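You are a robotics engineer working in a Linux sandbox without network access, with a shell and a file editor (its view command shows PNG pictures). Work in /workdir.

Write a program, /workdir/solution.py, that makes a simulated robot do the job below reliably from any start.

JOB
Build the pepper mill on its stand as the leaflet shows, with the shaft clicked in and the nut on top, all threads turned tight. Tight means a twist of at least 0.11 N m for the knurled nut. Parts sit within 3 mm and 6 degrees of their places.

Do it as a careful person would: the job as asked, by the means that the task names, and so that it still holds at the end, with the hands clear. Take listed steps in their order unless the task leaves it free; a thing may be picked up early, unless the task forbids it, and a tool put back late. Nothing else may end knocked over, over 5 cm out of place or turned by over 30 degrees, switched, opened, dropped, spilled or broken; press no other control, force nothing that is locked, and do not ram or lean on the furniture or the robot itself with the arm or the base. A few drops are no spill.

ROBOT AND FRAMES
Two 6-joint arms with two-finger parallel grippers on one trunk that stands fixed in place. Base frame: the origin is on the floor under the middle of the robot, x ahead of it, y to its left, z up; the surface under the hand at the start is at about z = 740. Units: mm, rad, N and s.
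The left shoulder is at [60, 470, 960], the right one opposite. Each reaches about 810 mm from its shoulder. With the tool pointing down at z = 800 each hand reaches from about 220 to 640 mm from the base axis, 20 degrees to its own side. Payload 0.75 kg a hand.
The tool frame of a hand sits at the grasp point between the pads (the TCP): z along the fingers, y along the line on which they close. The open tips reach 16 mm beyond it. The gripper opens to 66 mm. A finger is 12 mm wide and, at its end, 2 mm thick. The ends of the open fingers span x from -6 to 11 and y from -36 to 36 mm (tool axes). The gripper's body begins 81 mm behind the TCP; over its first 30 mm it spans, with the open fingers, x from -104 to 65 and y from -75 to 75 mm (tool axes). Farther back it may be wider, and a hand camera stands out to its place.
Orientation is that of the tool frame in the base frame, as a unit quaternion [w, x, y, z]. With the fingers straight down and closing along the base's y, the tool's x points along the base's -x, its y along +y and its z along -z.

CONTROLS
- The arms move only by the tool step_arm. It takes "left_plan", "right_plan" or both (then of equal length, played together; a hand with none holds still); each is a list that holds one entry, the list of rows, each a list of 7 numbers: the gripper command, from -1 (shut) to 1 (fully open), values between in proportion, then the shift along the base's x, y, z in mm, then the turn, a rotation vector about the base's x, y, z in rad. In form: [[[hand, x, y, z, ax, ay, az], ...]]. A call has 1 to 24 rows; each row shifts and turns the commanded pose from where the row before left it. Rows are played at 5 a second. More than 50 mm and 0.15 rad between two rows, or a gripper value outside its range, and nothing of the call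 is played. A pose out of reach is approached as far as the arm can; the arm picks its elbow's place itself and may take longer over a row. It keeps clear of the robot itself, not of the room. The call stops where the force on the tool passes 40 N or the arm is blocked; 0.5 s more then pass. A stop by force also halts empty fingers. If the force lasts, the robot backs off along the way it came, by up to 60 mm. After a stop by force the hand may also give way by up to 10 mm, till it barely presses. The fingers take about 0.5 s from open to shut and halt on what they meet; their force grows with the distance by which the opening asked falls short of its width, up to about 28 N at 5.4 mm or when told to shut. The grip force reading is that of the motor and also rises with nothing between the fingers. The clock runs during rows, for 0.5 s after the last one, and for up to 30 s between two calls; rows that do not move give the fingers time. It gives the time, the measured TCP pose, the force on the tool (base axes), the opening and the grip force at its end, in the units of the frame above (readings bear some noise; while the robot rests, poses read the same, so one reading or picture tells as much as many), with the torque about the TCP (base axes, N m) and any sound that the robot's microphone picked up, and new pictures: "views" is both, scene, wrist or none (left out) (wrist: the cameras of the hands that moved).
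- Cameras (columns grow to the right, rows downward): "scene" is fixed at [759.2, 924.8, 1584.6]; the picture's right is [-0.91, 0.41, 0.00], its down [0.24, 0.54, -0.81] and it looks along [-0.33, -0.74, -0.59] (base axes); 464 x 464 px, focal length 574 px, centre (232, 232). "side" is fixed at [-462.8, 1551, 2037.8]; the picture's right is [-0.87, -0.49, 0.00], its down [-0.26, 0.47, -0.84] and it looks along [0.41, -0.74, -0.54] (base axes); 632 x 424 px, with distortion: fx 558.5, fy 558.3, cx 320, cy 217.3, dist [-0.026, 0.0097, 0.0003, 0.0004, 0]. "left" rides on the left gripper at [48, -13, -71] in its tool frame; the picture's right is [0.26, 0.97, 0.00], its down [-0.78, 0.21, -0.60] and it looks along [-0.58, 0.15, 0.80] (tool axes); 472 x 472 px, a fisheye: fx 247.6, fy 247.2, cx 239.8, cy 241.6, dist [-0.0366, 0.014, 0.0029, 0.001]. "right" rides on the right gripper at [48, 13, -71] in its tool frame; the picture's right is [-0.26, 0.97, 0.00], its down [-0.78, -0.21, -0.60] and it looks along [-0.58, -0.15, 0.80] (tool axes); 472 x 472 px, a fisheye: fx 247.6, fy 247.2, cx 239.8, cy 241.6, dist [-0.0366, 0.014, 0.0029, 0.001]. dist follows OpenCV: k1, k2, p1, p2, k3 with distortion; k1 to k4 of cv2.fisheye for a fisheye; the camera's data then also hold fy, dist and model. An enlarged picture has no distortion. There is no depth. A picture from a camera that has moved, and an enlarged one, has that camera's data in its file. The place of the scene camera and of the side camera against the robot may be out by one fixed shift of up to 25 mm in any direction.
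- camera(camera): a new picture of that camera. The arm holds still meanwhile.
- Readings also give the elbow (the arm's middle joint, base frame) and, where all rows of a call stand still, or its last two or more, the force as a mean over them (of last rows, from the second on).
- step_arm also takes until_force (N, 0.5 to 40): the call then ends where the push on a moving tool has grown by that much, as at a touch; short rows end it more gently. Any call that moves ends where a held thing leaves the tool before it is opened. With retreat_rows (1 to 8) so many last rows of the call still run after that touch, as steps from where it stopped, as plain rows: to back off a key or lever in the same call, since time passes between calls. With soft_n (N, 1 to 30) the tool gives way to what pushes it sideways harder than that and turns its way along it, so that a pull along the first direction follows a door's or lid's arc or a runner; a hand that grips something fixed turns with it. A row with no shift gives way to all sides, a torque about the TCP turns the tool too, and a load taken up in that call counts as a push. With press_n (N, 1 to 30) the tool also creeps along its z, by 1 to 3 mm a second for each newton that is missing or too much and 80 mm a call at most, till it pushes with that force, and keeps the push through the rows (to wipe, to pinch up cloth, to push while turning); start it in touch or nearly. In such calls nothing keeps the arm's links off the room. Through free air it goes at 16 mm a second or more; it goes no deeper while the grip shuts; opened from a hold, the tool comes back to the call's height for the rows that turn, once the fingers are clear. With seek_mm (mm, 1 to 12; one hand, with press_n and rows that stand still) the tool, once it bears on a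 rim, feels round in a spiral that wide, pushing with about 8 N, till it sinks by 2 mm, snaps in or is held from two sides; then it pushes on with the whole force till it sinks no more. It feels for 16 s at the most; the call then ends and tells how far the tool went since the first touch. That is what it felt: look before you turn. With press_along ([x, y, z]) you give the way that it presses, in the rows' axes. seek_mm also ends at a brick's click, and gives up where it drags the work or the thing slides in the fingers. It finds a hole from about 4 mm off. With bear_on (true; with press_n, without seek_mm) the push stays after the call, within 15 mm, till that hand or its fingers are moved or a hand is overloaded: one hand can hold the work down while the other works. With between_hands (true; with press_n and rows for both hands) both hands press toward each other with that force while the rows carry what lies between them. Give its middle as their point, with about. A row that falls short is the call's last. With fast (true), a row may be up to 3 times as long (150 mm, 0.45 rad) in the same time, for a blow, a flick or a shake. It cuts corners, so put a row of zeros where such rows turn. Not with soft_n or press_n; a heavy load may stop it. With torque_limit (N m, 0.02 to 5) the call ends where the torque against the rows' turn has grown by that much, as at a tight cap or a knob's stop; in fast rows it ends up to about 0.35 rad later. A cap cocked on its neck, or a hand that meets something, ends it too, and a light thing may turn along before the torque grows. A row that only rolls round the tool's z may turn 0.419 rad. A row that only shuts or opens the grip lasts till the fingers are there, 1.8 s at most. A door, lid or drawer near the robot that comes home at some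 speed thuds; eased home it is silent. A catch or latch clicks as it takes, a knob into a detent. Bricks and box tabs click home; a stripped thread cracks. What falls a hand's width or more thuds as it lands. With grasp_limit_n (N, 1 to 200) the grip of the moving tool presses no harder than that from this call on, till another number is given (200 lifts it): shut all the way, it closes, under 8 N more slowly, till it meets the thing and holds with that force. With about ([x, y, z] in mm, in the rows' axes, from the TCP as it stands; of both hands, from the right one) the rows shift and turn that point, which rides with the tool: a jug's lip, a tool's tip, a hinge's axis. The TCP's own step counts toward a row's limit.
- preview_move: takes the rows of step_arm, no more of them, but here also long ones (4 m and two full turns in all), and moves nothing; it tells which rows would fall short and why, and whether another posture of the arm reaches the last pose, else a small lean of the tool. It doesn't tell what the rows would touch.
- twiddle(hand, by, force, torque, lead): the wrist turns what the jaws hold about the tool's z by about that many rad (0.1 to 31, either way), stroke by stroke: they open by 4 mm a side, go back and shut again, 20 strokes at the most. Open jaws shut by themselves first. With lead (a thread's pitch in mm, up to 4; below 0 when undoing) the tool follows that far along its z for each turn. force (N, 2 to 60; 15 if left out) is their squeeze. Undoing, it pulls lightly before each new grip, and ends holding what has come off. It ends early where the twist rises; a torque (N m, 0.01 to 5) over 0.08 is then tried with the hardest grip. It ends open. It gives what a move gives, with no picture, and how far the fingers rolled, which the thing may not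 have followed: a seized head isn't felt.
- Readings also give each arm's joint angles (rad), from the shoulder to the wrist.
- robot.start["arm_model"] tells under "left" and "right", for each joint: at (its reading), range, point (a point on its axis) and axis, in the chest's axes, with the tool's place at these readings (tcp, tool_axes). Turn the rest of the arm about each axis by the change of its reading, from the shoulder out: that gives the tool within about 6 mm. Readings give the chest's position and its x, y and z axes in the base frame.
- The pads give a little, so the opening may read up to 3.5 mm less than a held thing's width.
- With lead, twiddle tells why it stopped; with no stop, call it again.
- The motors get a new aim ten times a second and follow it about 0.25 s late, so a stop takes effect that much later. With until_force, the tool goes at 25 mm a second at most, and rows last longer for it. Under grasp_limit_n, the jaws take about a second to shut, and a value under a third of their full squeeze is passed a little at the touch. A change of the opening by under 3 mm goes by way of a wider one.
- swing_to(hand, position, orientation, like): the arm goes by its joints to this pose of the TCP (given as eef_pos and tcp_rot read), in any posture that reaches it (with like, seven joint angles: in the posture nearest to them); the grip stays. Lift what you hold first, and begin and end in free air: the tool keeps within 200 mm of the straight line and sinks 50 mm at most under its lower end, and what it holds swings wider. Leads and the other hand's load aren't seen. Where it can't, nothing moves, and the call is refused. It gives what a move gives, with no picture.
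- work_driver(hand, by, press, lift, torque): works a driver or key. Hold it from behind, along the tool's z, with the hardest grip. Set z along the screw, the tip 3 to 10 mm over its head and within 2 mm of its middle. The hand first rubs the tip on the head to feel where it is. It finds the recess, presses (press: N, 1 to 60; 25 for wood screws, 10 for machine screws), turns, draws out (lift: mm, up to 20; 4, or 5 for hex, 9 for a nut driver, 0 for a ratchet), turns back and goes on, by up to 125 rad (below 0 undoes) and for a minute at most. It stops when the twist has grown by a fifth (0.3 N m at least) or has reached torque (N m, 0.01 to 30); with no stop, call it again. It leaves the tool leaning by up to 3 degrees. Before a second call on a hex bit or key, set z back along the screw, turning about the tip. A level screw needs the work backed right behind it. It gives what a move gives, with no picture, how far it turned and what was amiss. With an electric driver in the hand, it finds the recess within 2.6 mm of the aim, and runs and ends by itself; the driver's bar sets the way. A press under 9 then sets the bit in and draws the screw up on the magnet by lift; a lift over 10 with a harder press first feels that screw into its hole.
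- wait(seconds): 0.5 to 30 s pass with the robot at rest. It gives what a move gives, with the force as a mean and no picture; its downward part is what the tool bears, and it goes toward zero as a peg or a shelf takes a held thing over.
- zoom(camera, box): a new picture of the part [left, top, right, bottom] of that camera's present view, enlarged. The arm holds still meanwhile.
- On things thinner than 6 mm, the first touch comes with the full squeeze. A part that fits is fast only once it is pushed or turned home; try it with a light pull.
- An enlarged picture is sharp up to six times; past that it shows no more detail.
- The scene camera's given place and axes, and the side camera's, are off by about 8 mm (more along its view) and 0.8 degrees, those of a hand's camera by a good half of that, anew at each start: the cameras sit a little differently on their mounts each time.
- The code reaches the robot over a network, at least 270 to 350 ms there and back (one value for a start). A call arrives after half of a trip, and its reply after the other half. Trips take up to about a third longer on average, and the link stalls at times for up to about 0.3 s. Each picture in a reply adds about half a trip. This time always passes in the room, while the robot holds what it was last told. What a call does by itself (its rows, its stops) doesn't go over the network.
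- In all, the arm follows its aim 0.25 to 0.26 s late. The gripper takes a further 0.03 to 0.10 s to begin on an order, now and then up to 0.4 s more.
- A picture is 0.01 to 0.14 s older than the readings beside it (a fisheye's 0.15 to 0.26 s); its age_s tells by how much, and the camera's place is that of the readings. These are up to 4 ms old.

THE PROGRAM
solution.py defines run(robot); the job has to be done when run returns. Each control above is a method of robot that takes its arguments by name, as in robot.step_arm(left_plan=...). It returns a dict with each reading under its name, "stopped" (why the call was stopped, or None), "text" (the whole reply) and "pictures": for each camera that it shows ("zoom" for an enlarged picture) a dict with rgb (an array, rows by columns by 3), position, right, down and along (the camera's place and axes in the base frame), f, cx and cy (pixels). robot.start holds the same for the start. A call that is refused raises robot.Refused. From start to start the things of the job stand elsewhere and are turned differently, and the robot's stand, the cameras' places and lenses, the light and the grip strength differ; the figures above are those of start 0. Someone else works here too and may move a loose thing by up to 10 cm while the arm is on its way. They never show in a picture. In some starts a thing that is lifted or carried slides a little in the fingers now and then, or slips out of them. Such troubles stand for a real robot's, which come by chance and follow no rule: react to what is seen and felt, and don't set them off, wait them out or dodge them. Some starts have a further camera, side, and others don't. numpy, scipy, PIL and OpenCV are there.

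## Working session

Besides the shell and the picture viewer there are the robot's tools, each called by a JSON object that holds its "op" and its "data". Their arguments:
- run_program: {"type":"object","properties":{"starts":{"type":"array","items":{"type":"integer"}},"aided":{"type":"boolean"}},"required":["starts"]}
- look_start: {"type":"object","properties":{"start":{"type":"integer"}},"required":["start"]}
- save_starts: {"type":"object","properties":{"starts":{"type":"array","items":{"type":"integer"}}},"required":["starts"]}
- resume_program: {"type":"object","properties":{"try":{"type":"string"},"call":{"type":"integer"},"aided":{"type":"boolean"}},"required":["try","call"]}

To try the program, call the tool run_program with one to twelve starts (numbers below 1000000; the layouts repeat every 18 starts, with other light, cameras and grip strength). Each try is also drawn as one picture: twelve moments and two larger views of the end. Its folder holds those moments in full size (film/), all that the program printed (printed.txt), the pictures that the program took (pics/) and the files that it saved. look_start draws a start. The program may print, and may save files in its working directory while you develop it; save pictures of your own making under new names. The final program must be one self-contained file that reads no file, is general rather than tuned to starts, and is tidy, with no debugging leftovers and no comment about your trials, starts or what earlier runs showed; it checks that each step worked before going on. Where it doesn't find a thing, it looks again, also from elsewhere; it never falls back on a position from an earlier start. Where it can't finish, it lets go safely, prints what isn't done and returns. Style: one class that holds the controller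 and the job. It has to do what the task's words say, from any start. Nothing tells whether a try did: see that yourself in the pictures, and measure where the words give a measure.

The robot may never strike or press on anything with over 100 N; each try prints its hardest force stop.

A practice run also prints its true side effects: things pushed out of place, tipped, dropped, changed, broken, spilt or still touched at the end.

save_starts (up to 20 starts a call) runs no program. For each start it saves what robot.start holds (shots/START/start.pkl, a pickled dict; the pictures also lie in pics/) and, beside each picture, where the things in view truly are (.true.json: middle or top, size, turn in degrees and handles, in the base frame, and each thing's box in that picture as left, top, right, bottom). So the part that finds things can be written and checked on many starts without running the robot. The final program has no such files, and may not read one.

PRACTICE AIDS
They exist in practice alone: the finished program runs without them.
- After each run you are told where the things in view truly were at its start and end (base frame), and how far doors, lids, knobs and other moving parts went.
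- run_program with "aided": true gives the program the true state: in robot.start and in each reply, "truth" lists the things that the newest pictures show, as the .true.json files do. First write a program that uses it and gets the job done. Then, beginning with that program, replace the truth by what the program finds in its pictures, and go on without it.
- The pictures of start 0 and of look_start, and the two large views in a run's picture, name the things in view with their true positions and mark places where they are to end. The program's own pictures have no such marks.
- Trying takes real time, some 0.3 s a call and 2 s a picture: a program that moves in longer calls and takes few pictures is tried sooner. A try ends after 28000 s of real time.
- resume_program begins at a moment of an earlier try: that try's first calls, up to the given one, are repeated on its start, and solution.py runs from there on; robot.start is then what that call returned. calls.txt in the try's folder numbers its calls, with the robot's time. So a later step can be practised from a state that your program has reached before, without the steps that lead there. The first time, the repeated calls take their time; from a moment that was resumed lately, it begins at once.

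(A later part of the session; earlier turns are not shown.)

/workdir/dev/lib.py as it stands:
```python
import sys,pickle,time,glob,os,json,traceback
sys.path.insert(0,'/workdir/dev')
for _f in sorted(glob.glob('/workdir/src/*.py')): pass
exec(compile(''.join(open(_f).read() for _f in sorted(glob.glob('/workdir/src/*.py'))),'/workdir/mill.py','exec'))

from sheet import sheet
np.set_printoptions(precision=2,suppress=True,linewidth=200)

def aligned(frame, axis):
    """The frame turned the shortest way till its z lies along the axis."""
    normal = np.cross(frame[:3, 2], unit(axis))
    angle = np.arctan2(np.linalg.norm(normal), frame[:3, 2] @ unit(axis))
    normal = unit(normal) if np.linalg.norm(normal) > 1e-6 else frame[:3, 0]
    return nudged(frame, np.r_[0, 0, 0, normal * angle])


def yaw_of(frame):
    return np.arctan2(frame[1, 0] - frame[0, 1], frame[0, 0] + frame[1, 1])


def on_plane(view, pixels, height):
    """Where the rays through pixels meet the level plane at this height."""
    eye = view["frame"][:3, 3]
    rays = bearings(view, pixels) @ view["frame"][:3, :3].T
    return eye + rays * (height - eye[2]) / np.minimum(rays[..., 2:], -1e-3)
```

```bash
cd /workdir && sed -n 1300,1335p solution.py; echo ......; sed -n 2060,2357p solution.py
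```

```text
        self.lens = {h: robot.start["pictures"][h] for h in HANDS}
        self.mount = {h: inverse(self.read_tool(h)) @ camera_frame(self.lens[h]) for h in HANDS}
        self.wood = {}
        self.ground = None
        self.table_level = TABLE
        self.sightings = []
        self.places = {}
        self.built = []
        self.held = None
        self.tried = []
        self.last_hand = "left"
        self.clicked = False

    # -------------------------------------------------------------- readings

    def call(self, control, **arguments):
        try:
            reply = getattr(self.robot, control)(**arguments)
        except self.robot.Refused as reason:
            raise RuntimeError("%s was refused: %s" % (control, reason)) from reason
        if "left_eef_pos" in reply:
            self.reading = reply
        for sound in re.findall(r"\b(snap|pop)\b", reply["text"]):
            self.clicked = sound == "snap"
        return reply

    def joints(self, hand):
        return np.delete(self.reading[hand + "_joint angles"], 2)

    def read_tool(self, hand):
        turn = Rotation.from_quat(np.roll(self.reading[hand + "_tcp_rot"], -1))
        return pose(self.reading[hand + "_eef_pos"], turn.as_rotvec())

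    def opening(self, hand):
        return self.reading[hand + "_opening"]

......
        self.follow(self.held.hand, self.tool_for(np.array(poses)), False)

    def lower(self, seat, height, stride, below=0.0, radii=(2, 3.5, 5)):
        """Lowers the part to this height over its seat, aiming so far below; where it catches, works it round."""
        for radius in (0,) + radii:
            if radius:
                light = max(self.over(seat) - 4.5, height - below)
                self.stir(shift(z=light) @ seat, radius, 0.08 * (self.held.name in KEYED))
            if not radius or self.over(seat) > height - below + 1:
                self.line(self.held.hand, self.tool_for(shift(z=height - below) @ seat), stride, False)
            self.check_grip()
            if self.over(seat) < height + (1.5 if below else 2.8):
                return True
        return self.over(seat) < height + 3

    def press(self, seat):
        """Pushes the held part down on its seat, harder each time, till the shaft has clicked in."""
        for depth in (5, 10, 15):
            if not self.clicked:
                self.line(self.held.hand, self.tool_for(shift(z=-depth) @ seat), 2, False)
        return self.clicked

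    def bring_home(self, seat):
        """Takes a part that is on the shaft, or the shaft that is over the stand, down to its seat."""
        name = self.held.name
        if name == "shaft":
            return self.lower(seat, 3.5, 2) and self.press(seat)
        if name == "nut":
            return self.lower(seat, THREAD_START, 2, 2.5)
        if name in BORES:
            done = self.lower(seat, 10, 8) and self.lower(seat, 0, 2, 4)
        else:
            rim = {"ring": 14, "foot": 14}.get(name, 5)
            self.lower(seat, rim + 9, 10, radii=())
            self.hold_at(shift(z=rim + 4) @ seat, 0.7)
            self.lower(seat, rim - 5, 2, radii=(2, 3.5))
            done = self.lower(seat, 0, 2, 4)
        if done and name != "spring":
            self.press(seat)
        return done

    def thread(self):
        """Brings the held part to its place; where it catches, lifts it and takes aim anew."""
        hand, name = self.held.hand, self.held.name
        rise = self.rise(name)
        for strict in (True, True, False, False):
            way = self.best_target(self.seats(name), rise + 10)
            if not self.sight(shift(z=rise + 18) @ self.seats(name)[way], strict):
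                self.find("stand")
                self.park(OTHER[hand])
                continue
            seat = self.seats(name)[way]
            self.line(hand, self.tool_for(shift(z=rise + 8) @ seat), 8)
            self.hold_at(shift(z=rise + 3) @ seat, 0.6 if name in (*BORES, "shaft", "nut") else 1.5)
            stages = [rise - BORES[name] - depth for depth in (7, 22)] if name in BORES else []
            threaded = all(self.lower(seat, height, 2) for height in stages if height > 0)
            if threaded and stages and strict and name != "spring":
                threaded = self.unmoved()
            if threaded and self.bring_home(seat):
                return
            self.line(hand, self.tool_for(shift(z=rise + 10) @ seat), 6, False)
            self.check_grip()
        raise RuntimeError("the %s does not go home" % name)

    def reseat(self, name):
        """Takes hold of a part that sits badly on the mill and brings it home, or else puts it on anew."""
        grips = self.grips_for(name, self.seats(name), 20, True)
        plan = self.plan_pick(name, self.places[name], *grips, True)
        if not np.isfinite(plan.cost):
            raise RuntimeError("no grip on the %s is within reach" % name)
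        self.grasp(name, plan)
        seat = self.nearest_seat(name, self.held_pose())
        if name not in (*BORES, "shaft") or not self.bring_home(seat):
            self.line(plan.hand, shift(z=self.rise(name) + 14 - self.over(seat)) @ self.tool(plan.hand), 6, False)
            self.check_grip()
            self.see_held()
            self.thread()

    def check_seat(self, name):
        """Measures a part that was left on the mill. Gives whether it sits right."""
        if name == "shaft" and self.clicked:
            return True
        shape, left = WINDOW_TOP if name == "window" else SHAPES[name], self.places[name]
        seat = shift(z=THREAD_START * (name == "nut")) @ self.nearest_seat(name, left)
        under = self.built[1:][-2:]
        for guess, margin in [(seat, 14), (seat, 26)] + [(left, 26)] * int(left[2, 3] > seat[2, 3] + 10):
            views = self.close_views(middle_of(shape, guess), shape.radius + margin, self.last_hand, under)
            if not views:
                raise RuntimeError("no close view of the mill")
            score, frame = pose_on_mill(name, shape, guess, views)
            enough = (0.58 if margin < 20 else 0.4) * GOOD_SCORES[name][1]
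            if score > enough and likeness(name, shape, frame, views) > 0.05:
                self.places[name] = frame
                x, y, z = gap(seat, frame)[:3]
                level = lean_of(frame) < (10 if name in ("spring", "ring") else 4.5)
                return name != "shaft" and np.hypot(x, y) < 5.5 and z < 3 and level
        self.note(name, shift(y=-60 * SIDE[self.last_hand], z=TABLE - seat[2, 3]) @ seat)
        return False

    # -------------------------------------------------------------- turning the nut

    def plan_stroke(self):
        """The hand that turns the nut farthest in one stroke, and its grips on the nut along that stroke."""
        seat, strokes = self.seats("nut")[0], []
        for hand, lean in itertools.product(HANDS, (0, -12, -24, -34, -42, -46)):
            grips = spin(2, -NUT_STEP * np.arange(96)) @ nut_grip(lean)
            smooth = np.abs(np.diff(self.joints_for(hand, seat @ grips, 1), axis=0)).max(1) < 0.36
            costs = self.costs(hand, [seat @ grips, seat @ shift(z=NUT_HOVER) @ grips], NUT_OPENING, ["nut"])[:-1]
            for limit, worth in ((9, 1), (15, 0.6)):
                for run, in ndimage.find_objects(ndimage.label(smooth & (costs < limit))[0]):
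                    strokes.append((worth * min(len(grips[run]), 40) - 0.1 * costs[run].mean(), hand, grips[run][:41]))
        worth, hand, grips = max(strokes, key=lambda stroke: stroke[0], default=(0, None, None))
        if worth < 2:
            raise RuntimeError("no hand can turn the nut")
        return hand, grips

    def see_nut(self, hand, grips):
        """Goes back along the stroke above the nut and measures it and the head. Gives the gap between them."""
        seat, head, views = self.seats("nut")[0], self.places["head"], []
        tools = seat @ shift(z=NUT_HOVER) @ grips[::-1]
        self.travel(hand, tools[0])
        self.set_jaws(hand, NUT_OPENING)
        for leg in [tools[:1]] + np.array_split(tools[1:], 2):
            self.follow(hand, leg)
            views.append(self.look(hand, apply(seat, [0, 0, -5]), 36))
        score, nut = refit(SHAPES["nut"], [seat @ shift(z=2)], views, near(seat @ shift(z=2), 5, 0.005), 9, 6)
        if score < 0.4 * GOOD_SCORES["nut"][1]:
            raise RuntimeError("the nut is not on the shaft")
        head = shift(*(nut - seat)[:2, 3]) @ head
        views = [dict(view, blockers=[(SHAPES["nut"], nut)]) for view in views]
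        score, head = refit(SHAPES["head"], [head], views, near(head, (0.7, 0.7, 4), 0.003), 1, 5)
        self.move_mill(shift(*(nut - seat)[:2, 3], (head - self.places["head"])[2, 3]))
        return max(nut[2, 3] - self.seats("nut")[0][2, 3], 0)

    def twists(self, hand, tools):
        """Leads the fingers along a stroke, a stretch at a time, and yields the twist read after each."""
        for stretch in np.array_split(tools[1:], (len(tools) + 2) // 4):
            if self.follow(hand, stretch, False):
                raise RuntimeError("the hand was stopped as it turned the nut")
            yield self.reading[hand + "_torque"][2]

    def screw(self, hand, grips, height):
        """Turns the nut down from this height, stroke by stroke. Gives whether it was felt to get tight.

        The joints' friction shows in the twist, so each reading is set against those of the strokes before.
        """
        seat, turns = self.seats("nut")[0], np.arange(len(grips)) * NUT_STEP / (2 * np.pi)
        tools = seat @ shift(z=NUT_HOVER) @ grips
        usual, strain = [list(self.twists(hand, tools))], 0.0
        for done in np.arange(0, height / THREAD_PITCH + 2.5, turns[-1]):
            way_back = tools[-2::-1]
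            tools = np.array([seat @ shift(z=max(height - THREAD_PITCH * (done + turn), 0)) @ grip
                              for turn, grip in zip(turns, grips)])
            self.follow(hand, way_back)
            self.line(hand, tools[0], 7)
            self.settle(hand, tools[0], 1.0, tries=16)
            if abs(self.set_jaws(hand, 0) - GRIPS["nut"][0]) > 4:
                raise RuntimeError("the nut is not between the fingers")
            expected = np.median(usual, axis=0)
            usual.append([])
            for twist, free in zip(self.twists(hand, shift(z=-2) @ tools), expected):
                usual[-1].append(twist)
                strain = max(strain + twist - free - 0.045, 0)
                if strain > 0.28:
                    break
            self.set_jaws(hand, NUT_OPENING)
            if strain > 0.28:
                return True
        return False

    def tighten(self):
        """Screws the nut down on the head till it is tight."""
        hand, grips = self.plan_stroke()
        self.park(OTHER[hand])
        height = self.see_nut(hand, grips)
        for attempt in range(3):
            felt = self.screw(hand, grips, height)
            self.line(hand, shift(z=NUT_HOVER) @ self.tool(hand), 7)
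            height = self.see_nut(hand, grips)
            if height < 2 and (felt or attempt):
                return hand, grips[len(grips) // 2]
        raise RuntimeError("the nut does not get tight")

    def press_mill(self, hand, grip):
        """Presses on top of the nut with the shut fingertips, so that the shaft is clicked in at the end."""
        top = self.seats("nut")[0] @ shift(z=SHAPES["nut"].height - NUT_BITE) @ grip
        self.travel(hand, shift(z=14) @ top)
        self.set_jaws(hand, 0)
        for _ in range(4):
            self.settle(hand, shift(z=4) @ top, tries=3)
            for depth in (3, 6, 9, 12, 15):
                self.line(hand, shift(z=-depth) @ top, 2, False)
                if self.clicked and depth > 3:
                    break
            self.line(hand, shift(z=12) @ top, 3, False)
            if self.clicked:
                return
        raise RuntimeError("the shaft is not clicked in")

    # -------------------------------------------------------------- the job

    def recover(self):
        """After a step has gone wrong: sets down what is still held and gets the fingers clear."""
        if self.held is None:
            return
        self.call("wait", seconds=0.5)
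        hand, name, frame = self.held.hand, self.held.name, self.held_pose()
        if self.gripping() and not self.on_mill(frame) and frame[2, 3] > TABLE + STAND:
            with contextlib.suppress(RuntimeError, StopIteration):
                rests = (shift(*spot) @ spin(2, RING[::2]) for spot in self.free_spots(name, frame)[:40])
                self.set_down(next(targets for targets in rests
                                   if np.isfinite(self.put_costs(hand, name, self.tool_for(targets), 40).min())))
                return
            with contextlib.suppress(RuntimeError):
                self.check_grip()
                self.travel(hand, self.tool_for(shift(z=35) @ self.held.source))
                self.line(hand, self.tool_for(self.held.source), 4, False)
            frame = self.held_pose()
        self.let_go()
        if np.linalg.norm((frame - self.shaft_seat())[:2, 3]) < 30:
            self.places[name] = frame if self.on_mill(frame) else self.nearest_seat(name, frame)
        else:
            self.note(name, shift(z=TABLE - lowest(SHAPES[name], frame)) @ frame)

    def build_in(self, name):
        """Puts one part in its place and checks that it sits there."""
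        troubles, self.tried = ["it does not sit right"], []
        for _ in range(12):
            try:
                self.recover()
                if self.on_mill(self.places.get(name)) and self.check_seat(name):
                    seat = self.nearest_seat(name, self.places[name])
                    self.note(name, None)
                    self.places[name] = seat
                    self.built.append(name)
                    print("The %s is on after %.0f s." % (name, self.reading["time_s"]))
                    return
                if self.on_mill(self.places.get(name)):
                    self.reseat(name)
                else:
                    self.fetch(name)
                    self.thread()
                self.let_go()
            except RuntimeError as trouble:
                troubles.append(str(trouble))
                print("Setback with the %s: %s." % (name, trouble))
                if troubles.count(troubles[-1]) > (1 if "nowhere" in troubles[-1] else 4):
                    break
        raise RuntimeError("the %s is not in its place (%s)" % (name, troubles[-1]))

    def fasten(self):
        """Turns the nut tight and presses the mill home; a nut that has come off is put on again."""
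        for attempts_left in (3, 2, 1, 0):
            self.build_in("nut")
            try:
                return self.press_mill(*self.tighten())
            except RuntimeError as trouble:
                print("Setback in tightening: %s." % trouble)
                if not attempts_left:
                    raise
            self.stand_clear()
            self.built.remove("nut")

    def stand_clear(self):
        """Lets go of all things and parks both arms."""
        self.recover()
        for hand in HANDS:
            if self.grip[hand] < 0:
                self.set_jaws(hand, NUT_OPENING)
            self.park(hand)

    def prepare(self):
        """Finds the stand and makes sure of the parts that were seen only faintly."""
        self.survey()
        self.find("stand")
        for name in SEATS:
            sighting = share_out(self.sightings).get(name)
            if sighting is None or sighting.score < 0.7:
                with contextlib.suppress(RuntimeError):
                    self.find(name)

    def build(self):
        """Does the whole job, or says what is left undone."""
        try:
            self.prepare()
            for name in list(SEATS)[:-1]:
                self.build_in(name)
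            self.fasten()
            print("The mill is built, its nut is tight and its shaft is clicked in.")
        except (RuntimeError, ValueError) as trouble:
            missing = ", ".join(name for name in SEATS if name not in self.built) or "nothing"
            print("Not done: %s. Still to put on: %s. The nut may not be tight." % (trouble, missing))
        with contextlib.suppress(RuntimeError, ValueError):
            self.stand_clear()


def run(robot):
    PepperMill(robot).build()
```

```bash
cd /workdir && awk '$2>915' runs/038_start91/calls.txt | awk '{printf "%s:%s:%s  ", $1,$2,$4} END{print ""}' | fold -w 200; ls runs/038_start91/film
```

```text
584:916.1:swing_to  585:916.5:zoom  586:918.4:swing_to  587:918.7:zoom  588:922.5:swing_to  589:924.2:swing_to  590:925.9:swing_to  591:927.5:swing_to  592:929.1:swing_to  593:929.5:zoom  594:931.2:sw
ing_to  595:932.7:swing_to  596:933.0:zoom  597:939.9:swing_to  598:941.3:step_arm  599:943.2:step_arm  600:943.5:zoom  601:945.4:step_arm  602:946.8:step_arm  603:947.9:step_arm  604:949.3:step_arm  
605:951.0:step_arm  606:951.3:zoom  607:953.8:swing_to  608:955.7:swing_to  609:957.2:swing_to  610:957.6:zoom  611:959.6:step_arm  612:959.9:zoom  613:960.9:zoom  614:963.2:step_arm  615:964.3:step_a
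rm  616:966.8:step_arm  617:968.0:step_arm  618:969.9:step_arm  619:972.1:step_arm  620:974.0:swing_to  621:975.8:step_arm  622:976.2:zoom  623:977.9:swing_to  624:978.2:zoom  625:981.1:swing_to  626:
982.5:step_arm  627:983.6:step_arm  628:983.9:zoom  629:989.2:step_arm  630:989.6:zoom  631:994.8:step_arm  632:995.1:zoom  633:998.3:step_arm  634:1000.2:step_arm  635:1002.2:step_arm  636:1004.1:ste
p_arm  637:1005.9:step_arm  638:1007.8:step_arm  639:1009.6:step_arm  640:1011.5:step_arm  641:1013.3:step_arm  642:1015.1:step_arm  643:1020.8:step_arm  644:1025.0:step_arm  645:1026.7:step_arm  646:
1028.1:step_arm  647:1030.0:step_arm  648:1031.8:step_arm  649:1033.7:step_arm  650:1035.5:step_arm  651:1037.4:step_arm  652:1039.2:step_arm  653:1041.1:step_arm  654:1042.9:step_arm  655:1044.8:step
_arm  656:1046.6:step_arm  657:1048.0:step_arm  658:1053.7:step_arm  659:1058.0:step_arm  660:1059.0:step_arm  661:1060.0:step_arm  662:1061.5:step_arm  663:1063.3:step_arm  664:1065.2:step_arm  665:1
067.0:step_arm  666:1068.9:step_arm  667:1070.7:step_arm  668:1072.6:step_arm  669:1074.4:step_arm  670:1076.4:step_arm  671:1078.3:step_arm  672:1080.2:step_arm  673:1081.6:step_arm  674:1087.3:step_
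arm  675:1091.5:step_arm  676:1092.5:step_arm  677:1093.6:step_arm  678:1095.0:step_arm  679:1096.9:step_arm  680:1098.8:step_arm  681:1100.6:step_arm  682:1102.4:step_arm  683:1104.3:step_arm  684:11
06.1:step_arm  685:1108.0:step_arm  686:1109.8:step_arm  687:1111.7:step_arm  688:1113.5:step_arm  689:1115.0:step_arm  690:1120.6:step_arm  691:1124.8:step_arm  692:1125.9:step_arm  693:1127.3:step_a
rm  694:1129.2:step_arm  695:1131.0:step_arm  696:1132.9:step_arm  697:1134.7:step_arm  698:1136.6:step_arm  699:1138.4:step_arm  700:1140.4:step_arm  701:1142.2:step_arm  702:1144.3:step_arm  703:114
6.1:step_arm  704:1147.6:step_arm  705:1153.2:step_arm  706:1157.5:step_arm  707:1158.5:step_arm  708:1160.0:step_arm  709:1161.8:step_arm  710:1163.7:step_arm  711:1165.5:step_arm  712:1167.4:step_ar
m  713:1169.2:step_arm  714:1171.1:step_arm  715:1172.9:step_arm  716:1174.8:step_arm  717:1176.6:step_arm  718:1178.6:step_arm  719:1179.8:step_arm  720:1185.5:step_arm  721:1189.7:step_arm  722:1190
.8:step_arm  723:1191.8:step_arm  724:1192.8:step_arm  725:1194.3:step_arm  726:1196.2:step_arm  727:1198.1:step_arm  728:1199.9:step_arm  729:1201.8:step_arm  730:1203.6:step_arm  731:1205.6:step_arm
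  732:1207.4:step_arm  733:1209.4:step_arm  734:1211.2:step_arm  735:1213.1:step_arm  736:1214.5:step_arm  737:1220.2:step_arm  738:1224.4:step_arm  739:1225.5:step_arm  740:1226.5:step_arm  741:1228.
0:step_arm  742:1230.0:step_arm  743:1231.9:step_arm  744:1233.7:step_arm  745:1235.5:step_arm  746:1237.4:step_arm  747:1239.2:step_arm  748:1241.1:step_arm  749:1243.0:step_arm  750:1244.8:step_arm 
 751:1246.7:step_arm  752:1248.1:step_arm  753:1253.8:step_arm  754:1258.0:step_arm  755:1259.0:step_arm  756:1260.1:step_arm  757:1261.2:step_arm  758:1262.6:step_arm  759:1264.5:step_arm  760:1266.3
:step_arm  761:1268.2:step_arm  762:1270.0:step_arm  763:1272.0:step_arm  764:1273.5:step_arm  765:1275.3:step_arm  766:1277.0:swing_to  767:1278.7:swing_to  768:1280.4:swing_to  769:1281.6:step_arm  
770:1282.7:step_arm  771:1283.0:zoom  772:1288.2:step_arm  773:1288.5:zoom  774:1293.8:step_arm  775:1294.1:zoom  776:1296.9:swing_to  777:1298.6:swing_to  778:1300.3:swing_to  779:1301.8:step_arm  78
0:1302.8:step_arm  781:1303.8:step_arm  782:1305.7:step_arm  783:1307.3:step_arm  784:1309.4:step_arm  785:1310.4:step_arm  786:1312.3:step_arm  787:1313.9:step_arm  788:1316.0:step_arm  789:1317.0:st
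ep_arm  790:1318.1:step_arm  791:1319.1:step_arm  792:1321.0:step_arm  793:1322.8:step_arm  794:1324.9:step_arm  795:1325.9:step_arm  796:1327.0:step_arm  797:1328.6:step_arm  798:1330.3:step_arm  799
:1332.3:step_arm  800:1333.8:step_arm  801:1335.3:swing_to  802:1336.8:swing_to  803:1338.5:swing_to  804:1340.1:swing_to  805:1342.3:step_arm  806:1342.7:zoom  807:1344.5:swing_to  808:1346.0:swing_t
o  809:1346.3:zoom  810:1349.4:swing_to  811:1351.3:swing_to  812:1353.2:swing_to  813:1354.7:step_arm  814:1355.9:step_arm  815:1356.3:zoom  816:1361.5:step_arm  817:1361.8:zoom  818:1367.2:step_arm 
 819:1367.6:zoom  820:1370.8:step_arm  821:1372.6:step_arm  822:1374.5:step_arm  823:1376.3:step_arm  824:1378.3:step_arm  825:1380.1:step_arm  826:1382.0:step_arm  827:1383.9:step_arm  828:1385.8:ste
p_arm  829:1387.6:step_arm  830:1393.2:step_arm  831:1397.5:step_arm  832:1399.3:step_arm  833:1400.4:step_arm  834:1401.4:step_arm  835:1402.9:step_arm  836:1404.7:step_arm  837:1406.6:step_arm  838:
1408.4:step_arm  839:1410.7:step_arm  840:1412.6:step_arm  841:1414.5:swing_to  842:1416.5:swing_to  843:1418.4:swing_to  844:1419.6:step_arm  845:1420.7:step_arm  846:1421.0:zoom  847:1426.2:step_arm
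  848:1426.6:zoom  849:1431.8:step_arm  850:1432.1:zoom  851:1435.2:swing_to  852:1436.8:swing_to  853:1438.5:swing_to  854:1440.0:step_arm  855:1441.0:step_arm  856:1442.1:step_arm  857:1443.1:step_a
rm  858:1445.0:step_arm  859:1446.6:step_arm  860:1448.7:step_arm  861:1449.7:step_arm  862:1450.8:step_arm  863:1452.6:step_arm  864:1454.2:step_arm  865:1456.3:step_arm  866:1457.7:step_arm  867:145
9.3:swing_to  868:1460.8:swing_to  
00_0s.png
01_36s.png
02_90s.png
03_158s.png
04_247s.png
05_339s.png
06_523s.png
07_721s.png
08_892s.png
09_1043s.png
10_1288s.png
11_1461s.png
```

```bash
cd /workdir; cat dev/mk; ls dev
```

```text
#!/bin/bash
cat /workdir/src/*.py > /workdir/mill.py
__pycache__
ba.py
base.py
build.py
crop.py
devrun.py
e99.py
ed.py
fing.py
fits.py
fric.py
full.py
insp.pkl
kfit.py
kin.py
lay.py
lg
lib.py
mk
mk_insp.py
mkck.py
nutx.py
ortho.py
ov.py
ov2.py
pics.py
prof.py
prof2.py
prof3.py
seq.py
settle.py
sheet.py
show.py
sp_029_start41.pkl
sp_029_start42.pkl
sp_029_start43.pkl
sp_029_start47.pkl
sp_029_start49.pkl
st_grip.py
st_hand.py
st_insp.py
st_tag.py
t_absent.py
t_all.py
t_b.py
t_body.py
t_cal.py
t_cal2.py
t_coil.py
t_coil2.py
t_conf.py
t_conf2.py
t_dbg.py
t_feat.py
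t_feat2.py
t_fing.py
t_fing2.py
t_fing3.py
t_fing4.py
t_hand.py
t_head.py
t_head2.py
t_head3.py
t_head4.py
t_head5.py
t_head6.py
t_id.py
t_loc.py
t_map.py
t_map2.py
t_marg.py
t_meas.py
t_meas2.py
t_mem.py
t_n3.py
t_near.py
t_nut.py
t_nut2.py
t_one.py
t_plan.py
t_plan2.py
t_reach.py
t_relay.py
t_relay2.py
t_seat.py
t_set.py
t_sight.py
t_spots.py
t_spr.py
t_spr2.py
t_spr3.py
t_spr4.py
t_spr5.py
t_sup.py
t_survey.py
t_tip.py
t_why.py
t_why2.py
t_wood.py
tour.py
```

```bash
cd /workdir && grep -l -i "pop" runs/*/printed.txt | tail -30; grep -h -i "pop\b" runs/03[0-7]*/printed.txt | cut -c1-220 | tail -40
```

```text
(no output)
```

```bash
cd /workdir; cat dev/full.py; grep -h -i "snap\|pop" runs/*/printed.txt | cut -c1-260 | sed 's/[0-9.-]\+/N/g' | sort | uniq -c | sort -rn | head -20; sed -n 1283,1300p solution.py; sed -n 1335,1480p solution.py
```

```text
import sys; sys.path.insert(0,'/workdir/dev')
from devrun import *
def run(robot):
    d=Dev(robot); d.guarded(d.build)
    [0.49, 0.27, 1.35, 0.52, 1.12, 2.16], [0.83, 0.31, 1.28, 0.47, 1.23, 2.12],
    [0.29, 0.16, 1.27, 0.87, 1.68, 1.66], [0.81, -0.02, 1.43, -0.11, 1.34, 0.26],
    [0.92, 0.23, 1.23, 0.08, 1.61, -0.88], [1.08, 0.38, 1.23, -0.75, 1.8, -1.29],
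    [0.56, 0.19, 1.35, -0.34, 1.65, -1.44], [0.18, -0.23, 1.76, -0.2, 1.73, -1.03],
    [0.18, -0.06, 1.52, 0.04, 1.6, -0.48]])


class PepperMill:
    """Drives both arms, looks for the parts and builds the mill."""

    def __init__(self, robot):
        self.robot = robot
        self.reading = robot.start
        self.errors = {h: np.zeros(len(ERROR_SPREAD)) for h in HANDS}
        self.aim = {h: self.read_tool(h) for h in HANDS}
        self.drift = {h: np.zeros((2, 6)) for h in HANDS}
        self.grip = {h: 1.0 for h in HANDS}
        self.lens = {h: robot.start["pictures"][h] for h in HANDS}

    def tool_at(self, hand, q):
        """Where the fingers truly are when the joints read q."""
        return forward(hand, true_joints(hand, q, self.errors[hand]))

    def tool(self, hand):
        q = self.joints(hand)
        return self.tool_at(hand, q) @ inverse(forward(hand, q)) @ self.read_tool(hand)

    def joints_for(self, hand, tool, flip=None):
        """The joint readings at which the fingers truly are at these poses."""
        flip = flip or (1 if self.joints(hand)[4] > 0 else -1)
        true = solve_joints(hand, tool, flip)
        return 2 * true - true_joints(hand, true, self.errors[hand])

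    # -------------------------------------------------------------- moving

    def play(self, hand, aims, **options):
        """Commands these poses, one a row. Gives why the arm stopped short, if it did."""
        rows = []
        for aim in aims:
            step = gap(self.aim[hand], aim)
            count = int(max(np.linalg.norm(step[:3]) / 48, np.linalg.norm(step[3:]) / 0.145)) + 1
            rows += [[self.grip[hand], *(step / count).tolist()]] * count
            self.aim[hand] = aim
        for first in range(0, len(rows), 24):
            reply = self.call("step_arm", **{hand + "_plan": [rows[first:first + 24]]}, **options)
            if reply["stopped"] or "out of reach" in reply["text"]:
                return self.halted(hand, reply["stopped"] or "out of reach")
        return None

    def command_joints(self, hand, q):
        aim = forward(hand, q)
        reply = self.call("swing_to", hand=hand, position=aim[:3, 3].tolist(),
                          orientation=np.roll(Rotation.from_matrix(aim[:3, :3]).as_quat(), 1).tolist(),
                          like=np.insert(q, 2, 0).tolist())
        self.aim[hand] = aim
        return reply["stopped"]

    def halted(self, hand, reason):
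        """After a stop the robot keeps an aim of its own: commands the pose that holds the arm where it is."""
        q = self.joints(hand) - dead_band(hand, self.joints(hand))[0]
        self.aim[hand] = forward(hand, q)
        with contextlib.suppress(RuntimeError):
            self.command_joints(hand, q)
        if self.held and "left the tool" in reason:
            raise RuntimeError("the %s has slipped out of the fingers" % self.held.name)
        return reason

    def follow(self, hand, tools, free=True):
        """Leads the fingers through these poses, making up for each joint's sag and friction."""
        here = self.joints_for(hand, self.tool(hand))
        path = self.joints_for(hand, np.asarray(tools))
        if not np.isfinite(path).all():
            raise RuntimeError("a pose is out of reach")
        read = solve_joints(hand, self.read_tool(hand), np.sign(here[4]))
        path = read + wrap(np.vstack([here, path]) - here)
        way = np.clip(np.diff(path, axis=0) / 0.0008, -1, 1)
        way = np.vstack([way[:1], way])
        middle, half = dead_band(hand, path)
        drift = self.drift[hand]
        command = path - middle + way * half - (drift[0] * (1 - way) + drift[1] * (1 + way)) / 2
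        stopped = self.play(hand, forward(hand, command[0 if len(tools) > 1 else 1:]))
        if free and not stopped:
            miss = wrap(self.joints_for(hand, self.tool(hand)) - here - (path[-1] - read))
            learnt = 0.5 * np.clip(miss, -0.012, 0.012) * np.maximum([-way[-1], way[-1]], 0)
            self.drift[hand] = np.clip(drift + learnt, -0.02, 0.02)
        return stopped

    def line(self, hand, goal, stride=14.0, free=True):
        start = self.tool(hand)
        step = gap(start, goal)
        count = int(max(np.linalg.norm(step[:3]), 150 * np.linalg.norm(step[3:])) / stride) + 1
        return self.follow(hand, between(start, goal, count), free)

    def settle(self, hand, goal, within=0.8, point=(0, 0, 0), tries=12, upright=0.6):
        """Closes in on the goal till the point (in the tool's frame) is within so many mm.

        A miss in height counts with the factor upright. As the joints stick and slip, each try asks a little less.
        """
        for ease in 1 + 0.15 * np.arange(tries):
            tool = self.tool(hand)
            miss = (apply(goal, point) - apply(tool, point)) * [1, 1, upright]
            if np.linalg.norm(miss) < within * ease and np.linalg.norm(gap(tool, goal)[3:]) < 0.012 * ease:
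                return True
            if self.line(hand, goal):
                break
        return False

    def swing(self, hand, q):
        """Goes straight by the joints to these readings."""
        start = self.joints(hand)
        count = int(np.abs((q - start) * [1.6, 1.6, 1.2, 0.8, 0.8, 0.8]).max()) + 1
        for leg in np.linspace(start, q, count + 1)[1:]:
            middle, half = dead_band(hand, leg)
            leg = leg - middle + half * np.clip((q - start) / 0.03, -1, 1)
            try:
                stopped = self.command_joints(hand, leg)
            except RuntimeError:
                stopped = self.play(hand, forward(hand, np.linspace(self.joints(hand), leg, 13)[1:]))
            if stopped:
                return self.halted(hand, stopped)
        self.drift[hand] *= 0.5
        return None

    def set_jaws(self, hand, opening, **options):
        self.grip[hand] = float(np.clip(2 * opening / MAX_OPENING - 1, -1, 1))
        self.play(hand, [self.aim[hand]] * 2, **options)
        return self.opening(hand)

    # -------------------------------------------------------------- looking

    def register(self, view):
        """Gives a view the true place of its camera and of its hand."""
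        hand = view["hand"]
        view["frame"] = true_camera(view, self.errors[hand])
        view["tool"] = view["frame"] @ inverse(self.eye(hand))
        view["wood"] = self.wood.get(hand)
        return view

    def eye(self, hand):
        """The camera's pose in the frame of the fingers."""
        return nudged(self.mount[hand], self.errors[hand][11:])

    def look(self, hand, points=None, margin=0.0):
        """A picture from this hand; enlarged to these points and so many mm round them, if given."""
        if points is None:
            view = dict(self.call("camera", camera=hand)["pictures"][hand])
        else:
            lens = dict(self.lens[hand], frame=self.tool(hand) @ self.eye(hand))
            points = np.reshape(points, (-1, 3))
            around = (points[:, None] + margin * np.vstack([np.eye(3), -np.eye(3)])).reshape(-1, 3)
            pixels = project(lens, around)
            size = lens["rgb"].shape[0]
            half = np.clip(np.ptp(pixels, axis=0).max() / 2, 36, 150)
            middle = np.clip((pixels.min(0) + pixels.max(0)) / 2, half, size - half)
            box = [int(round(v)) for v in (*(middle - half), *(middle + half))]
            view = dict(self.call("zoom", camera=hand, box=box)["pictures"]["zoom"])
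        view.update(hand=hand, q=self.joints(hand), read=camera_frame(view), opening=self.opening(hand))
        return self.register(view)

    def free_hands(self):
        return [OTHER[self.held.hand]] if self.held else HANDS

    def outlines(self, names):
        return [(SCREEN if name == "shaft" else SHAPES[name], self.places[name]) for name in names]
```

```bash
cd /workdir && cat dev/devrun.py; cat dev/lg; ls runs/035* | head -60; ls -d runs/0{29,30,31,32,33,34,35,36,37}* | tr '\n' ' '
```

```text
from lib import *
import traceback
cv2.setNumThreads(1)
LIMIT=[4800]
def light(v): return {k:x for k,x in v.items() if isinstance(k,str) and k not in('slopes','maps','free')}
class Dev(PepperMill):
    def __init__(s,robot,ck=None):
        s.nview=0; s.truth={t['name']:t for t in robot.start.get('truth',[])}; s.out=open('log.txt','w',buffering=1); s.vf=open('views.pkl','wb'); s.t0=time.time(); s.n=0
        if ck: s.robot=robot; s.reading=robot.start; s.restore(ck)
        else: super().__init__(robot)
    def say(s,*a): print('[%d %.0fs]'%(s.n,s.reading['time_s']),*a,file=s.out)
    def call(s,control,**kw):
        if time.time()-s.t0>LIMIT[0]: s.say('TIME UP'); raise KeyboardInterrupt
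        try: r=super().call(control,**kw); s.n+=1
        except RuntimeError as e: s.n+=1; s.say('REFUSED',control,e,np.round(kw.get('position',0)),np.round(kw.get('like',0),2),s.joints('left'),s.joints('right')); raise
        for t in r.get('truth',[]) or []: s.truth[t['name']]=t
        if r.get('stopped'): s.say('STOPPED',control,r['stopped'])
        if 'left_eef_pos' in r:
            extra=[l for l in r['text'].split('\n') if not l.startswith(('left_','right_','time_s','chest','left joints','right joints'))]
            if extra: s.say(control,extra)
        return r
    def store(s,v,**kw):
        pickle.dump(dict(light(v),truth=dict(s.truth),n=s.n,**kw),s.vf); s.vf.flush(); s.nview+=1; return s.nview-1
    def look_down(s,*a):
        v=super().look_down(*a); s.store(v); return v
    def calibrate(s):
        V=super().calibrate()
        for v in V: s.store(v)
        return V
    def seen(s,tag,name,frame,views,score,extra):
        ids=[s.store(v,fit=[(name,frame)],tag=tag) for v in views]
        if np.ndim(extra): extra=(extra*[1,1,1,57.3,57.3,57.3]).round(1)
        else: extra='%.2f'%extra
        s.say(tag,s.err(name,frame) if isinstance(name,str) else '','score %.2f'%score,extra,views[0]['hand'],'v',ids)
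    def dump(s):
        import resource
        s.say('real %.0f cpu %.0f mem %.0f'%(time.time()-s.t0,time.process_time(),resource.getrusage(resource.RUSAGE_SELF).ru_maxrss/1024))
    def state(s):
        return {k:v for k,v in s.__dict__.items() if k not in('robot','out','vf','nview','t0','reading')}
    def checkpoint(s,name):
        pickle.dump(s.state(),open(name+'.ck','wb')); s.say('CHECKPOINT',name,'real %.0f cpu %.0f'%(time.time()-s.t0,time.process_time()))
        if name=='ready': s.say([(n,round(g.score,2),(np.linalg.norm((apply(g.frame,[0,0,SHAPES[n].height/2])-s.T(TN[n]))[:2]).round() if TN[n] in s.truth else '')) for n,g in share_out(s.sightings).items()])
        if name==getattr(s,'stop_at',None): raise KeyboardInterrupt
    def restore(s,path):
        s.__dict__.update(pickle.load(open(path,'rb')))
    def T(s,name): return np.array(s.truth[name]['centre'])
    def where(s,h,tag='',goal=None):
        t=s.tool(h); r=s.reading
        s.say(tag,h,t[:3,3].round(1),'' if goal is None else (gap(goal,t)*[1,1,1,57.3,57.3,57.3]).round(1),'F',r[h+'_force'],'M',r[h+'_torque'],'o',r[h+'_opening'],r[h+'_grip_force'])
    def report(s,tag,seat):
        n=s.held.name; h=s.held.hand; t=s.truth.get(TN[n]); tr=''
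        if t: tr='true %s tilt %s yaw %s'%(np.array(t['centre'])-[0,0,SHAPES[n].height/2]-(np.array(s.truth['mill stand']['centre'])+[0,0,1+(0 if n=='shaft' else SEATS[n])]),t['tilt'],t['yaw'])
        s.say(tag,n,(gap(seat,s.held_pose())*[1,1,1,57.3,57.3,57.3]).round(1),'F',s.reading[h+'_force'],'o',s.reading[h+'_opening'],tr)
    def err(s,n,F=None):
        F=s.places[n] if F is None else F; t=s.truth.get(TN[n])
        if not t: return '%s at %s lean %.1f'%(n,F[:3,3].round(1),lean_of(F))
        return '%s e%s lean %.1f/%s'%(n,(apply(F,[0,0,SHAPES[n].height/2])-t['centre']).round(1),lean_of(F),t['tilt'])+(' yaw %.1f'%np.degrees(wrap(yaw_of(F)-np.radians(t['yaw']),np.pi/2)) if n in('shaft','plate','stand') and t['tilt']<45 else '')
    def guarded(s,f):
        try: f()
        except KeyboardInterrupt: pass
        except Exception: s.say(traceback.format_exc())
        finally: s.dump()
TN={'stand':'mill stand','shaft':'mill shaft','ring':'grinding ring','spring':'mill spring','foot':'mill foot','band':'mill band','waist':'mill waist','window':'mill window','shoulder':'mill shoulder','bush':'guide bush','plate':'drive plate','head':'mill head','nut':'knurled nut'}
def loadviews(run):
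    V=[]
    with open(f'/workdir/runs/{run}/views.pkl','rb') as f:
        try:
            while 1: V.append(pickle.load(f))
        except (EOFError,pickle.UnpicklingError): return V
def nut_state(s,h):
    t=s.truth.get('knurled nut'); m=s.truth.get('mill shaft'); r=s.reading
    if not t or not m: return 'o %s F %s'%(r[h+'_opening'],r[h+'_force'])
    return 'nut z %s tilt %s yaw %s shaft %s %s %s tip-nut %s o %s %s'%(t['centre'][2]-m['centre'][2]-108,t['tilt'],t['yaw'],m['centre'],m['tilt'],m['yaw'],(apply(s.tool(h),[3.6,0,16.3])-t['centre']).round(1),r[h+'_opening'],r[h+'_grip_force'])
Dev.nut_state=nut_state
#!/bin/bash
# lg run [pattern] : compact log
cut -c1-${W:-190} runs/$1/log.txt | sed -E 's/ +/ /g; s/\[ /[/g; s/ \]/]/g' | grep -E "${2:-.}"
runs/035_start39:
calls.txt
film
film.png
held_band.ck
held_bush.ck
held_foot.ck
held_head.ck
held_nut.ck
held_plate.ck
held_ring.ck
held_shaft.ck
held_shoulder.ck
held_spring.ck
held_waist.ck
held_window.ck
log.txt
pics
printed.txt
put_band.ck
put_bush.ck
put_foot.ck
put_head.ck
put_nut.ck
put_plate.ck
put_ring.ck
put_shaft.ck
put_shoulder.ck
put_spring.ck
put_waist.ck
put_window.ck
ready.ck
screwed0.ck
solution.py
views.pkl

runs/035_start40:
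calls.txt
film
film.png
held_band.ck
held_bush.ck
held_foot.ck
held_head.ck
held_nut.ck
held_plate.ck
held_ring.ck
held_shaft.ck
held_shoulder.ck
held_spring.ck
held_waist.ck
held_window.ck
log.txt
pics
printed.txt
put_band.ck
put_bush.ck
put_foot.ck
put_head.ck
put_nut.ck
runs/029_start36 runs/029_start38 runs/029_start40 runs/029_start41 runs/029_start42 runs/029_start43 runs/029_start44 runs/029_start47 runs/029_start49 runs/029_start55 runs/030_start39 runs/030_start41 runs/030_start42 runs/030_start43 runs/030_start45 runs/030_start46 runs/030_start48 runs/030_start50 runs/030_start51 runs/030_start53 runs/031_start42 runs/031_start48 runs/032_start42 runs/032_start48 runs/033_start48 runs/034_start42 runs/034_start48 runs/035_start39 runs/035_start40 runs/035_start41 runs/035_start43 runs/035_start47 runs/035_start52 runs/035_start54 runs/035_start62 runs/035_start67 runs/035_start74 runs/036_start60 runs/036_start61 runs/036_start63 runs/036_start64 runs/036_start66 runs/036_start68 runs/036_start69 runs/036_start71 runs/036_start73 runs/036_start85 runs/037_start61 runs/037_start73 
```

```bash
cd /workdir && for d in runs/03[0-7]*; do [ -f $d/log.txt ] && echo "$d: $(grep -i -E 'snap|pop|click' $d/log.txt | sed -E 's/^\[([0-9]+) ([0-9]+)s\].*(snap|pop|click).*/\2:\3/' | tr '\n' ' ')"; done; grep -h -i -E 'snap|pop' runs/035_start39/log.txt | cut -c1-200
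```

```text
runs/030_start39: 219:snap 
runs/030_start41: 246:snap 347:pop 355:snap 356:pop 419:snap 
runs/030_start42: 268:snap 392:pop 400:snap 401:pop 490:snap 591:pop 593:snap 598:pop 600:snap 994:pop 1005:snap 1006:pop 1164:snap 1165:pop 1229:snap 1235:pop 1525:snap 1529:pop 1547:snap 1553:pop 1555:snap 1557:pop 1568:snap 1571:pop 1623:snap 1630:pop 1632:snap 1647:pop 1692:snap 1696:pop 1697:snap 1703:pop 1705:snap 1706:pop 1708:snap 1715:pop 1752:snap 1761:pop 1762:snap 1766:pop 1772:snap 1774:pop 1776:snap 1785:pop 1787:snap 1796:pop 1799:snap 1812:pop 1836:snap 
runs/030_start43: 401:snap 528:pop 536:snap 1136:pop 
runs/030_start45: 208:snap 315:pop 323:snap 729:pop 805:snap 811:pop 827:snap 899:pop 905:snap 906:pop 1168:snap 1176:pop 1181:snap 1183:pop 1189:snap 1205:pop 1207:snap 1209:pop 1213:snap 1215:pop 1216:snap 1220:pop 1237:snap 1243:pop 1316:snap 
runs/030_start46: 222:snap 295:pop 486:snap 860:pop 876:snap 937:pop 1271:snap 1273:pop 1275:snap 1277:pop 1279:snap 1283:pop 1285:snap 1289:pop 1305:snap 1307:pop 1309:snap 1311:pop 1313:snap 1319:pop 1323:snap 1343:pop 1345:snap 1350:pop 1376:snap 1382:pop 1383:snap 1387:pop 1461:snap 
runs/030_start48: 295:snap 415:pop 504:snap 554:pop 576:snap 904:pop 926:snap 931:pop 1008:snap 1015:pop 1020:snap 1024:pop 1106:snap 1224:pop 1449:snap 1461:pop 1465:snap 1476:pop 1480:snap 1513:pop 1518:snap 1530:pop 1534:snap 1546:pop 1550:snap 1553:pop 1565:snap 1581:pop 1585:snap 1597:pop 1601:snap 1611:pop 1618:snap 1628:pop 1658:snap 
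runs/030_start50: 213:snap 332:pop 394:snap 414:pop 463:snap 725:pop 802:snap 933:pop 1098:snap 1102:pop 1103:snap 1105:pop 1111:snap 1112:pop 1130:snap 1132:pop 1134:snap 1139:pop 1149:snap 1172:pop 1196:snap 1205:pop 1211:snap 1272:pop 1278:snap 
runs/030_start51: 222:snap 340:pop 347:snap 750:pop 758:snap 760:pop 932:snap 1004:pop 1208:snap 1209:pop 1227:snap 1241:pop 1278:snap 1280:pop 1298:snap 1300:pop 1308:snap 1310:pop 1348:snap 1357:pop 1361:snap 1384:pop 1394:snap 1397:pop 1406:snap 1408:pop 1412:snap 1414:pop 1416:snap 
runs/030_start53: 204:snap 344:pop 430:snap 786:pop 872:snap 873:pop 948:snap 1011:pop 1210:snap 1231:pop 1235:snap 1250:pop 1252:snap 1270:pop 1272:snap 1274:pop 1278:snap 1298:pop 1307:snap 1332:pop 1335:snap 1363:pop 1376:snap 1389:pop 1395:snap 
runs/031_start42: 
runs/031_start48: 
runs/032_start42: 
runs/032_start48: 
runs/033_start48: 
runs/034_start42: 
runs/034_start48: 
runs/035_start39: 218:snap 332:pop 411:snap 432:pop 434:snap 737:pop 748:snap 812:pop 820:snap 821:pop 895:snap 946:pop 1129:snap 1137:pop 1142:snap 1144:pop 1158:snap 1169:pop 1174:snap 1176:pop 1184:snap 1186:pop 1189:snap 1202:pop 1204:snap 1206:pop 1210:snap 1217:pop 1224:snap 1233:pop 1241:snap 1249:pop 1254:snap 1256:pop 1268:snap 1280:pop 1286:snap 1297:pop 1300:snap 1302:pop 1326:snap 1328:pop 1332:snap 1336:pop 1343:snap 1345:pop 1348:snap 
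runs/035_start40: 222:snap 339:pop 412:snap 751:pop 753:snap 823:pop 835:snap 836:pop 915:snap 973:pop 1221:snap 1231:pop 1242:snap 1247:pop 1250:snap 1261:pop 1265:snap 1267:pop 1268:snap 1270:pop 1284:snap 1297:pop 1299:snap 1301:pop 1302:snap 1309:pop 1316:snap 1317:pop 1347:snap 1360:pop 1392:snap 
runs/035_start41: 250:snap 360:pop 458:snap 840:pop 909:snap 910:pop 980:snap 1034:pop 1246:snap 1250:pop 1258:snap 1262:pop 1274:snap 1276:pop 1286:snap 1287:pop 1297:snap 1299:pop 1308:snap 1309:pop 1316:snap 1318:pop 1321:snap 1323:pop 1328:snap 1330:pop 1360:snap 1362:pop 1370:snap 1377:pop 1401:snap 1403:pop 1412:snap 1414:pop 1423:snap 1428:pop 1435:snap 1436:pop 1462:snap 1465:pop 1472:snap 1474:pop 1477:snap 1479:pop 1490:snap 1493:pop 1524:snap 
runs/035_start43: 338:snap 453:pop 528:snap 
runs/035_start47: 324:snap 529:pop 531:snap 840:pop 902:snap 972:pop 1043:snap 1049:pop 1310:snap 1373:pop 1551:snap 1553:pop 1554:snap 1557:pop 1572:snap 1574:pop 1575:snap 1590:pop 1592:snap 1613:pop 1615:snap 1632:pop 1636:snap 1650:pop 1656:snap 1671:pop 1679:snap 1689:pop 1698:snap 1710:pop 1718:snap 1730:pop 1765:snap 1767:pop 1769:snap 1771:pop 1776:snap 1778:pop 1780:snap 
runs/035_start52: 225:snap 349:pop 358:snap 363:pop 365:snap 455:pop 513:snap 785:pop 794:snap 850:pop 875:snap 941:pop 950:snap 1020:pop 1199:snap 1212:pop 1221:snap 1236:pop 1244:snap 1245:pop 1247:snap 1260:pop 1277:snap 1283:pop 1306:snap 1308:pop 1385:snap 1389:pop 1398:snap 1400:pop 1407:snap 1409:pop 1416:snap 
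runs/035_start54: 203:snap 320:pop 442:snap 901:pop 907:snap 908:pop 968:snap 972:pop 989:snap 1044:pop 1050:snap 1108:pop 1296:snap 1298:pop 1311:snap 1313:pop 1314:snap 1330:pop 1334:snap 1337:pop 1349:snap 1351:pop 1354:snap 1368:pop 1371:snap 1381:pop 1402:snap 1406:pop 1407:snap 1414:pop 1419:snap 1422:pop 1424:snap 1431:pop 1434:snap 1438:pop 1441:snap 1449:pop 1478:snap 
runs/035_start62: 215:snap 363:pop 370:snap 433:pop 449:snap 620:pop 639:snap 855:pop 857:snap 858:pop 860:snap 918:pop 926:snap 1200:pop 1370:snap 1372:pop 1374:snap 1375:pop 1381:snap 1383:pop 1385:snap 1386:pop 1403:snap 1410:pop 1412:snap 1416:pop 1420:snap 1422:pop 1436:snap 1444:pop 1445:snap 1449:pop 1455:snap 1467:pop 1469:snap 1475:pop 1479:snap 1481:pop 1482:snap 1484:pop 1500:snap 1507:pop 1541:snap 
runs/035_start67: 291:snap 
runs/035_start74: 204:snap 318:pop 327:snap 785:pop 948:snap 1013:pop 1181:snap 1191:pop 1193:snap 1201:pop 1208:snap 1210:pop 1212:snap 1230:pop 1232:snap 1245:pop 1247:snap 1254:pop 1266:snap 1270:pop 1276:snap 1294:pop 1307:snap 1309:pop 1312:snap 1316:pop 1325:snap 1327:pop 1330:snap 1332:pop 1346:snap 1351:pop 1366:snap 1374:pop 1380:snap 1382:pop 1384:snap 
runs/037_start61: 344:snap 491:pop 506:snap 
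runs/037_start73: 190:snap 296:pop 303:snap 577:pop 593:snap 794:pop 1098:snap 1102:pop 1104:snap 1115:pop 1130:snap 1136:pop 1138:snap 1139:pop 1143:snap 1145:pop 1147:snap 1150:pop 1165:snap 1169:pop 1171:snap 1182:pop 1183:snap 1202:pop 1204:snap 1206:pop 1213:snap 1215:pop 1229:snap 1235:pop 1271:snap 1275:pop 1278:snap 1282:pop 1285:snap 1288:pop 1291:snap 
[136 218s] step_arm ['heard: snap']
[211 332s] step_arm ['heard: pop']
[261 411s] step_arm ['heard: snap']
[266 432s] step_arm ['heard: pop']
[267 434s] step_arm ['heard: snap']
[464 737s] step_arm ['heard: pop']
[468 748s] step_arm ['heard: snap']
[513 812s] step_arm ['heard: pop']
[517 820s] step_arm ['heard: snap']
[518 821s] step_arm ['heard: pop']
[564 895s] step_arm ['heard: snap']
[600 946s] step_arm ['heard: pop']
[705 1129s] step_arm ['heard: snap']
[709 1137s] step_arm ['heard: pop']
[712 1142s] step_arm ['heard: snap']
[713 1144s] step_arm ['heard: pop']
[721 1158s] step_arm ['heard: snap']
[727 1169s] step_arm ['heard: pop']
[730 1174s] step_arm ['heard: snap']
[731 1176s] step_arm ['heard: pop']
[735 1184s] step_arm ['heard: snap']
[736 1186s] step_arm ['heard: pop']
[738 1189s] step_arm ['heard: snap']
[746 1202s] step_arm ['heard: pop']
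[747 1204s] step_arm ['heard: snap']
[748 1206s] step_arm ['heard: pop']
[750 1210s] step_arm ['heard: snap']
[754 1217s] step_arm ['heard: pop']
[758 1224s] step_arm ['heard: snap']
[762 1233s] step_arm ['heard: pop']
[767 1241s] step_arm ['heard: snap']
[771 1249s] step_arm ['heard: pop']
[774 1254s] step_arm ['heard: snap']
[775 1256s] step_arm ['heard: pop']
[781 1268s] step_arm ['heard: snap']
[788 1280s] step_arm ['heard: pop']
[791 1286s] step_arm ['heard: snap']
[797 1297s] step_arm ['heard: pop']
[799 1300s] step_arm ['heard: snap']
[800 1302s] step_arm ['heard: pop']
[817 1326s] step_arm ['heard: snap']
[818 1328s] step_arm ['heard: pop']
[821 1332s] step_arm ['heard: snap']
[823 1336s] step_arm ['heard: pop']
[828 1343s] step_arm ['heard: snap']
[829 1345s] step_arm ['heard: pop']
[832 1348s] step_arm ['heard: snap']
```

```bash
cd /workdir && for d in runs/038_*; do echo "$d: $(tail -n 22 $d/calls.txt | awk '{printf "%s ", substr($4,1,2)} END{print $1,$2}')"; done
```

```text
runs/038_start57: st sw sw st st zo st zo st zo sw sw st st st st st st st st sw sw 1083 1718.4
runs/038_start58: st st st sw st st zo st zo st zo sw sw sw st st st st st st sw sw 881 1438.1
runs/038_start59: st st sw st st zo st zo st zo sw sw st st st st st st st st sw sw 1200 2052.2
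runs/038_start65: st st st sw st st zo st zo st zo sw sw sw st st st st st st sw sw 911 1584.0
runs/038_start70: st st st sw st st zo st zo st zo sw sw sw st st st st st st sw sw 855 1445.0
runs/038_start72: st st st sw st st zo st zo st zo sw sw sw st st st st st st sw sw 934 1499.3
runs/038_start79: zo st zo sw sw sw st st st st st st st st st st st st st st sw sw 929 1586.3
runs/038_start80: st zo st zo st zo sw sw sw st st st st st st st st st st st sw sw 845 1419.3
runs/038_start91: st zo st zo sw sw sw st st st st st st st st st st st st st sw sw 868 1460.8
runs/038_start92: st st sw st st zo st zo st zo sw sw sw st st st st st st st sw sw 890 1536.7
```

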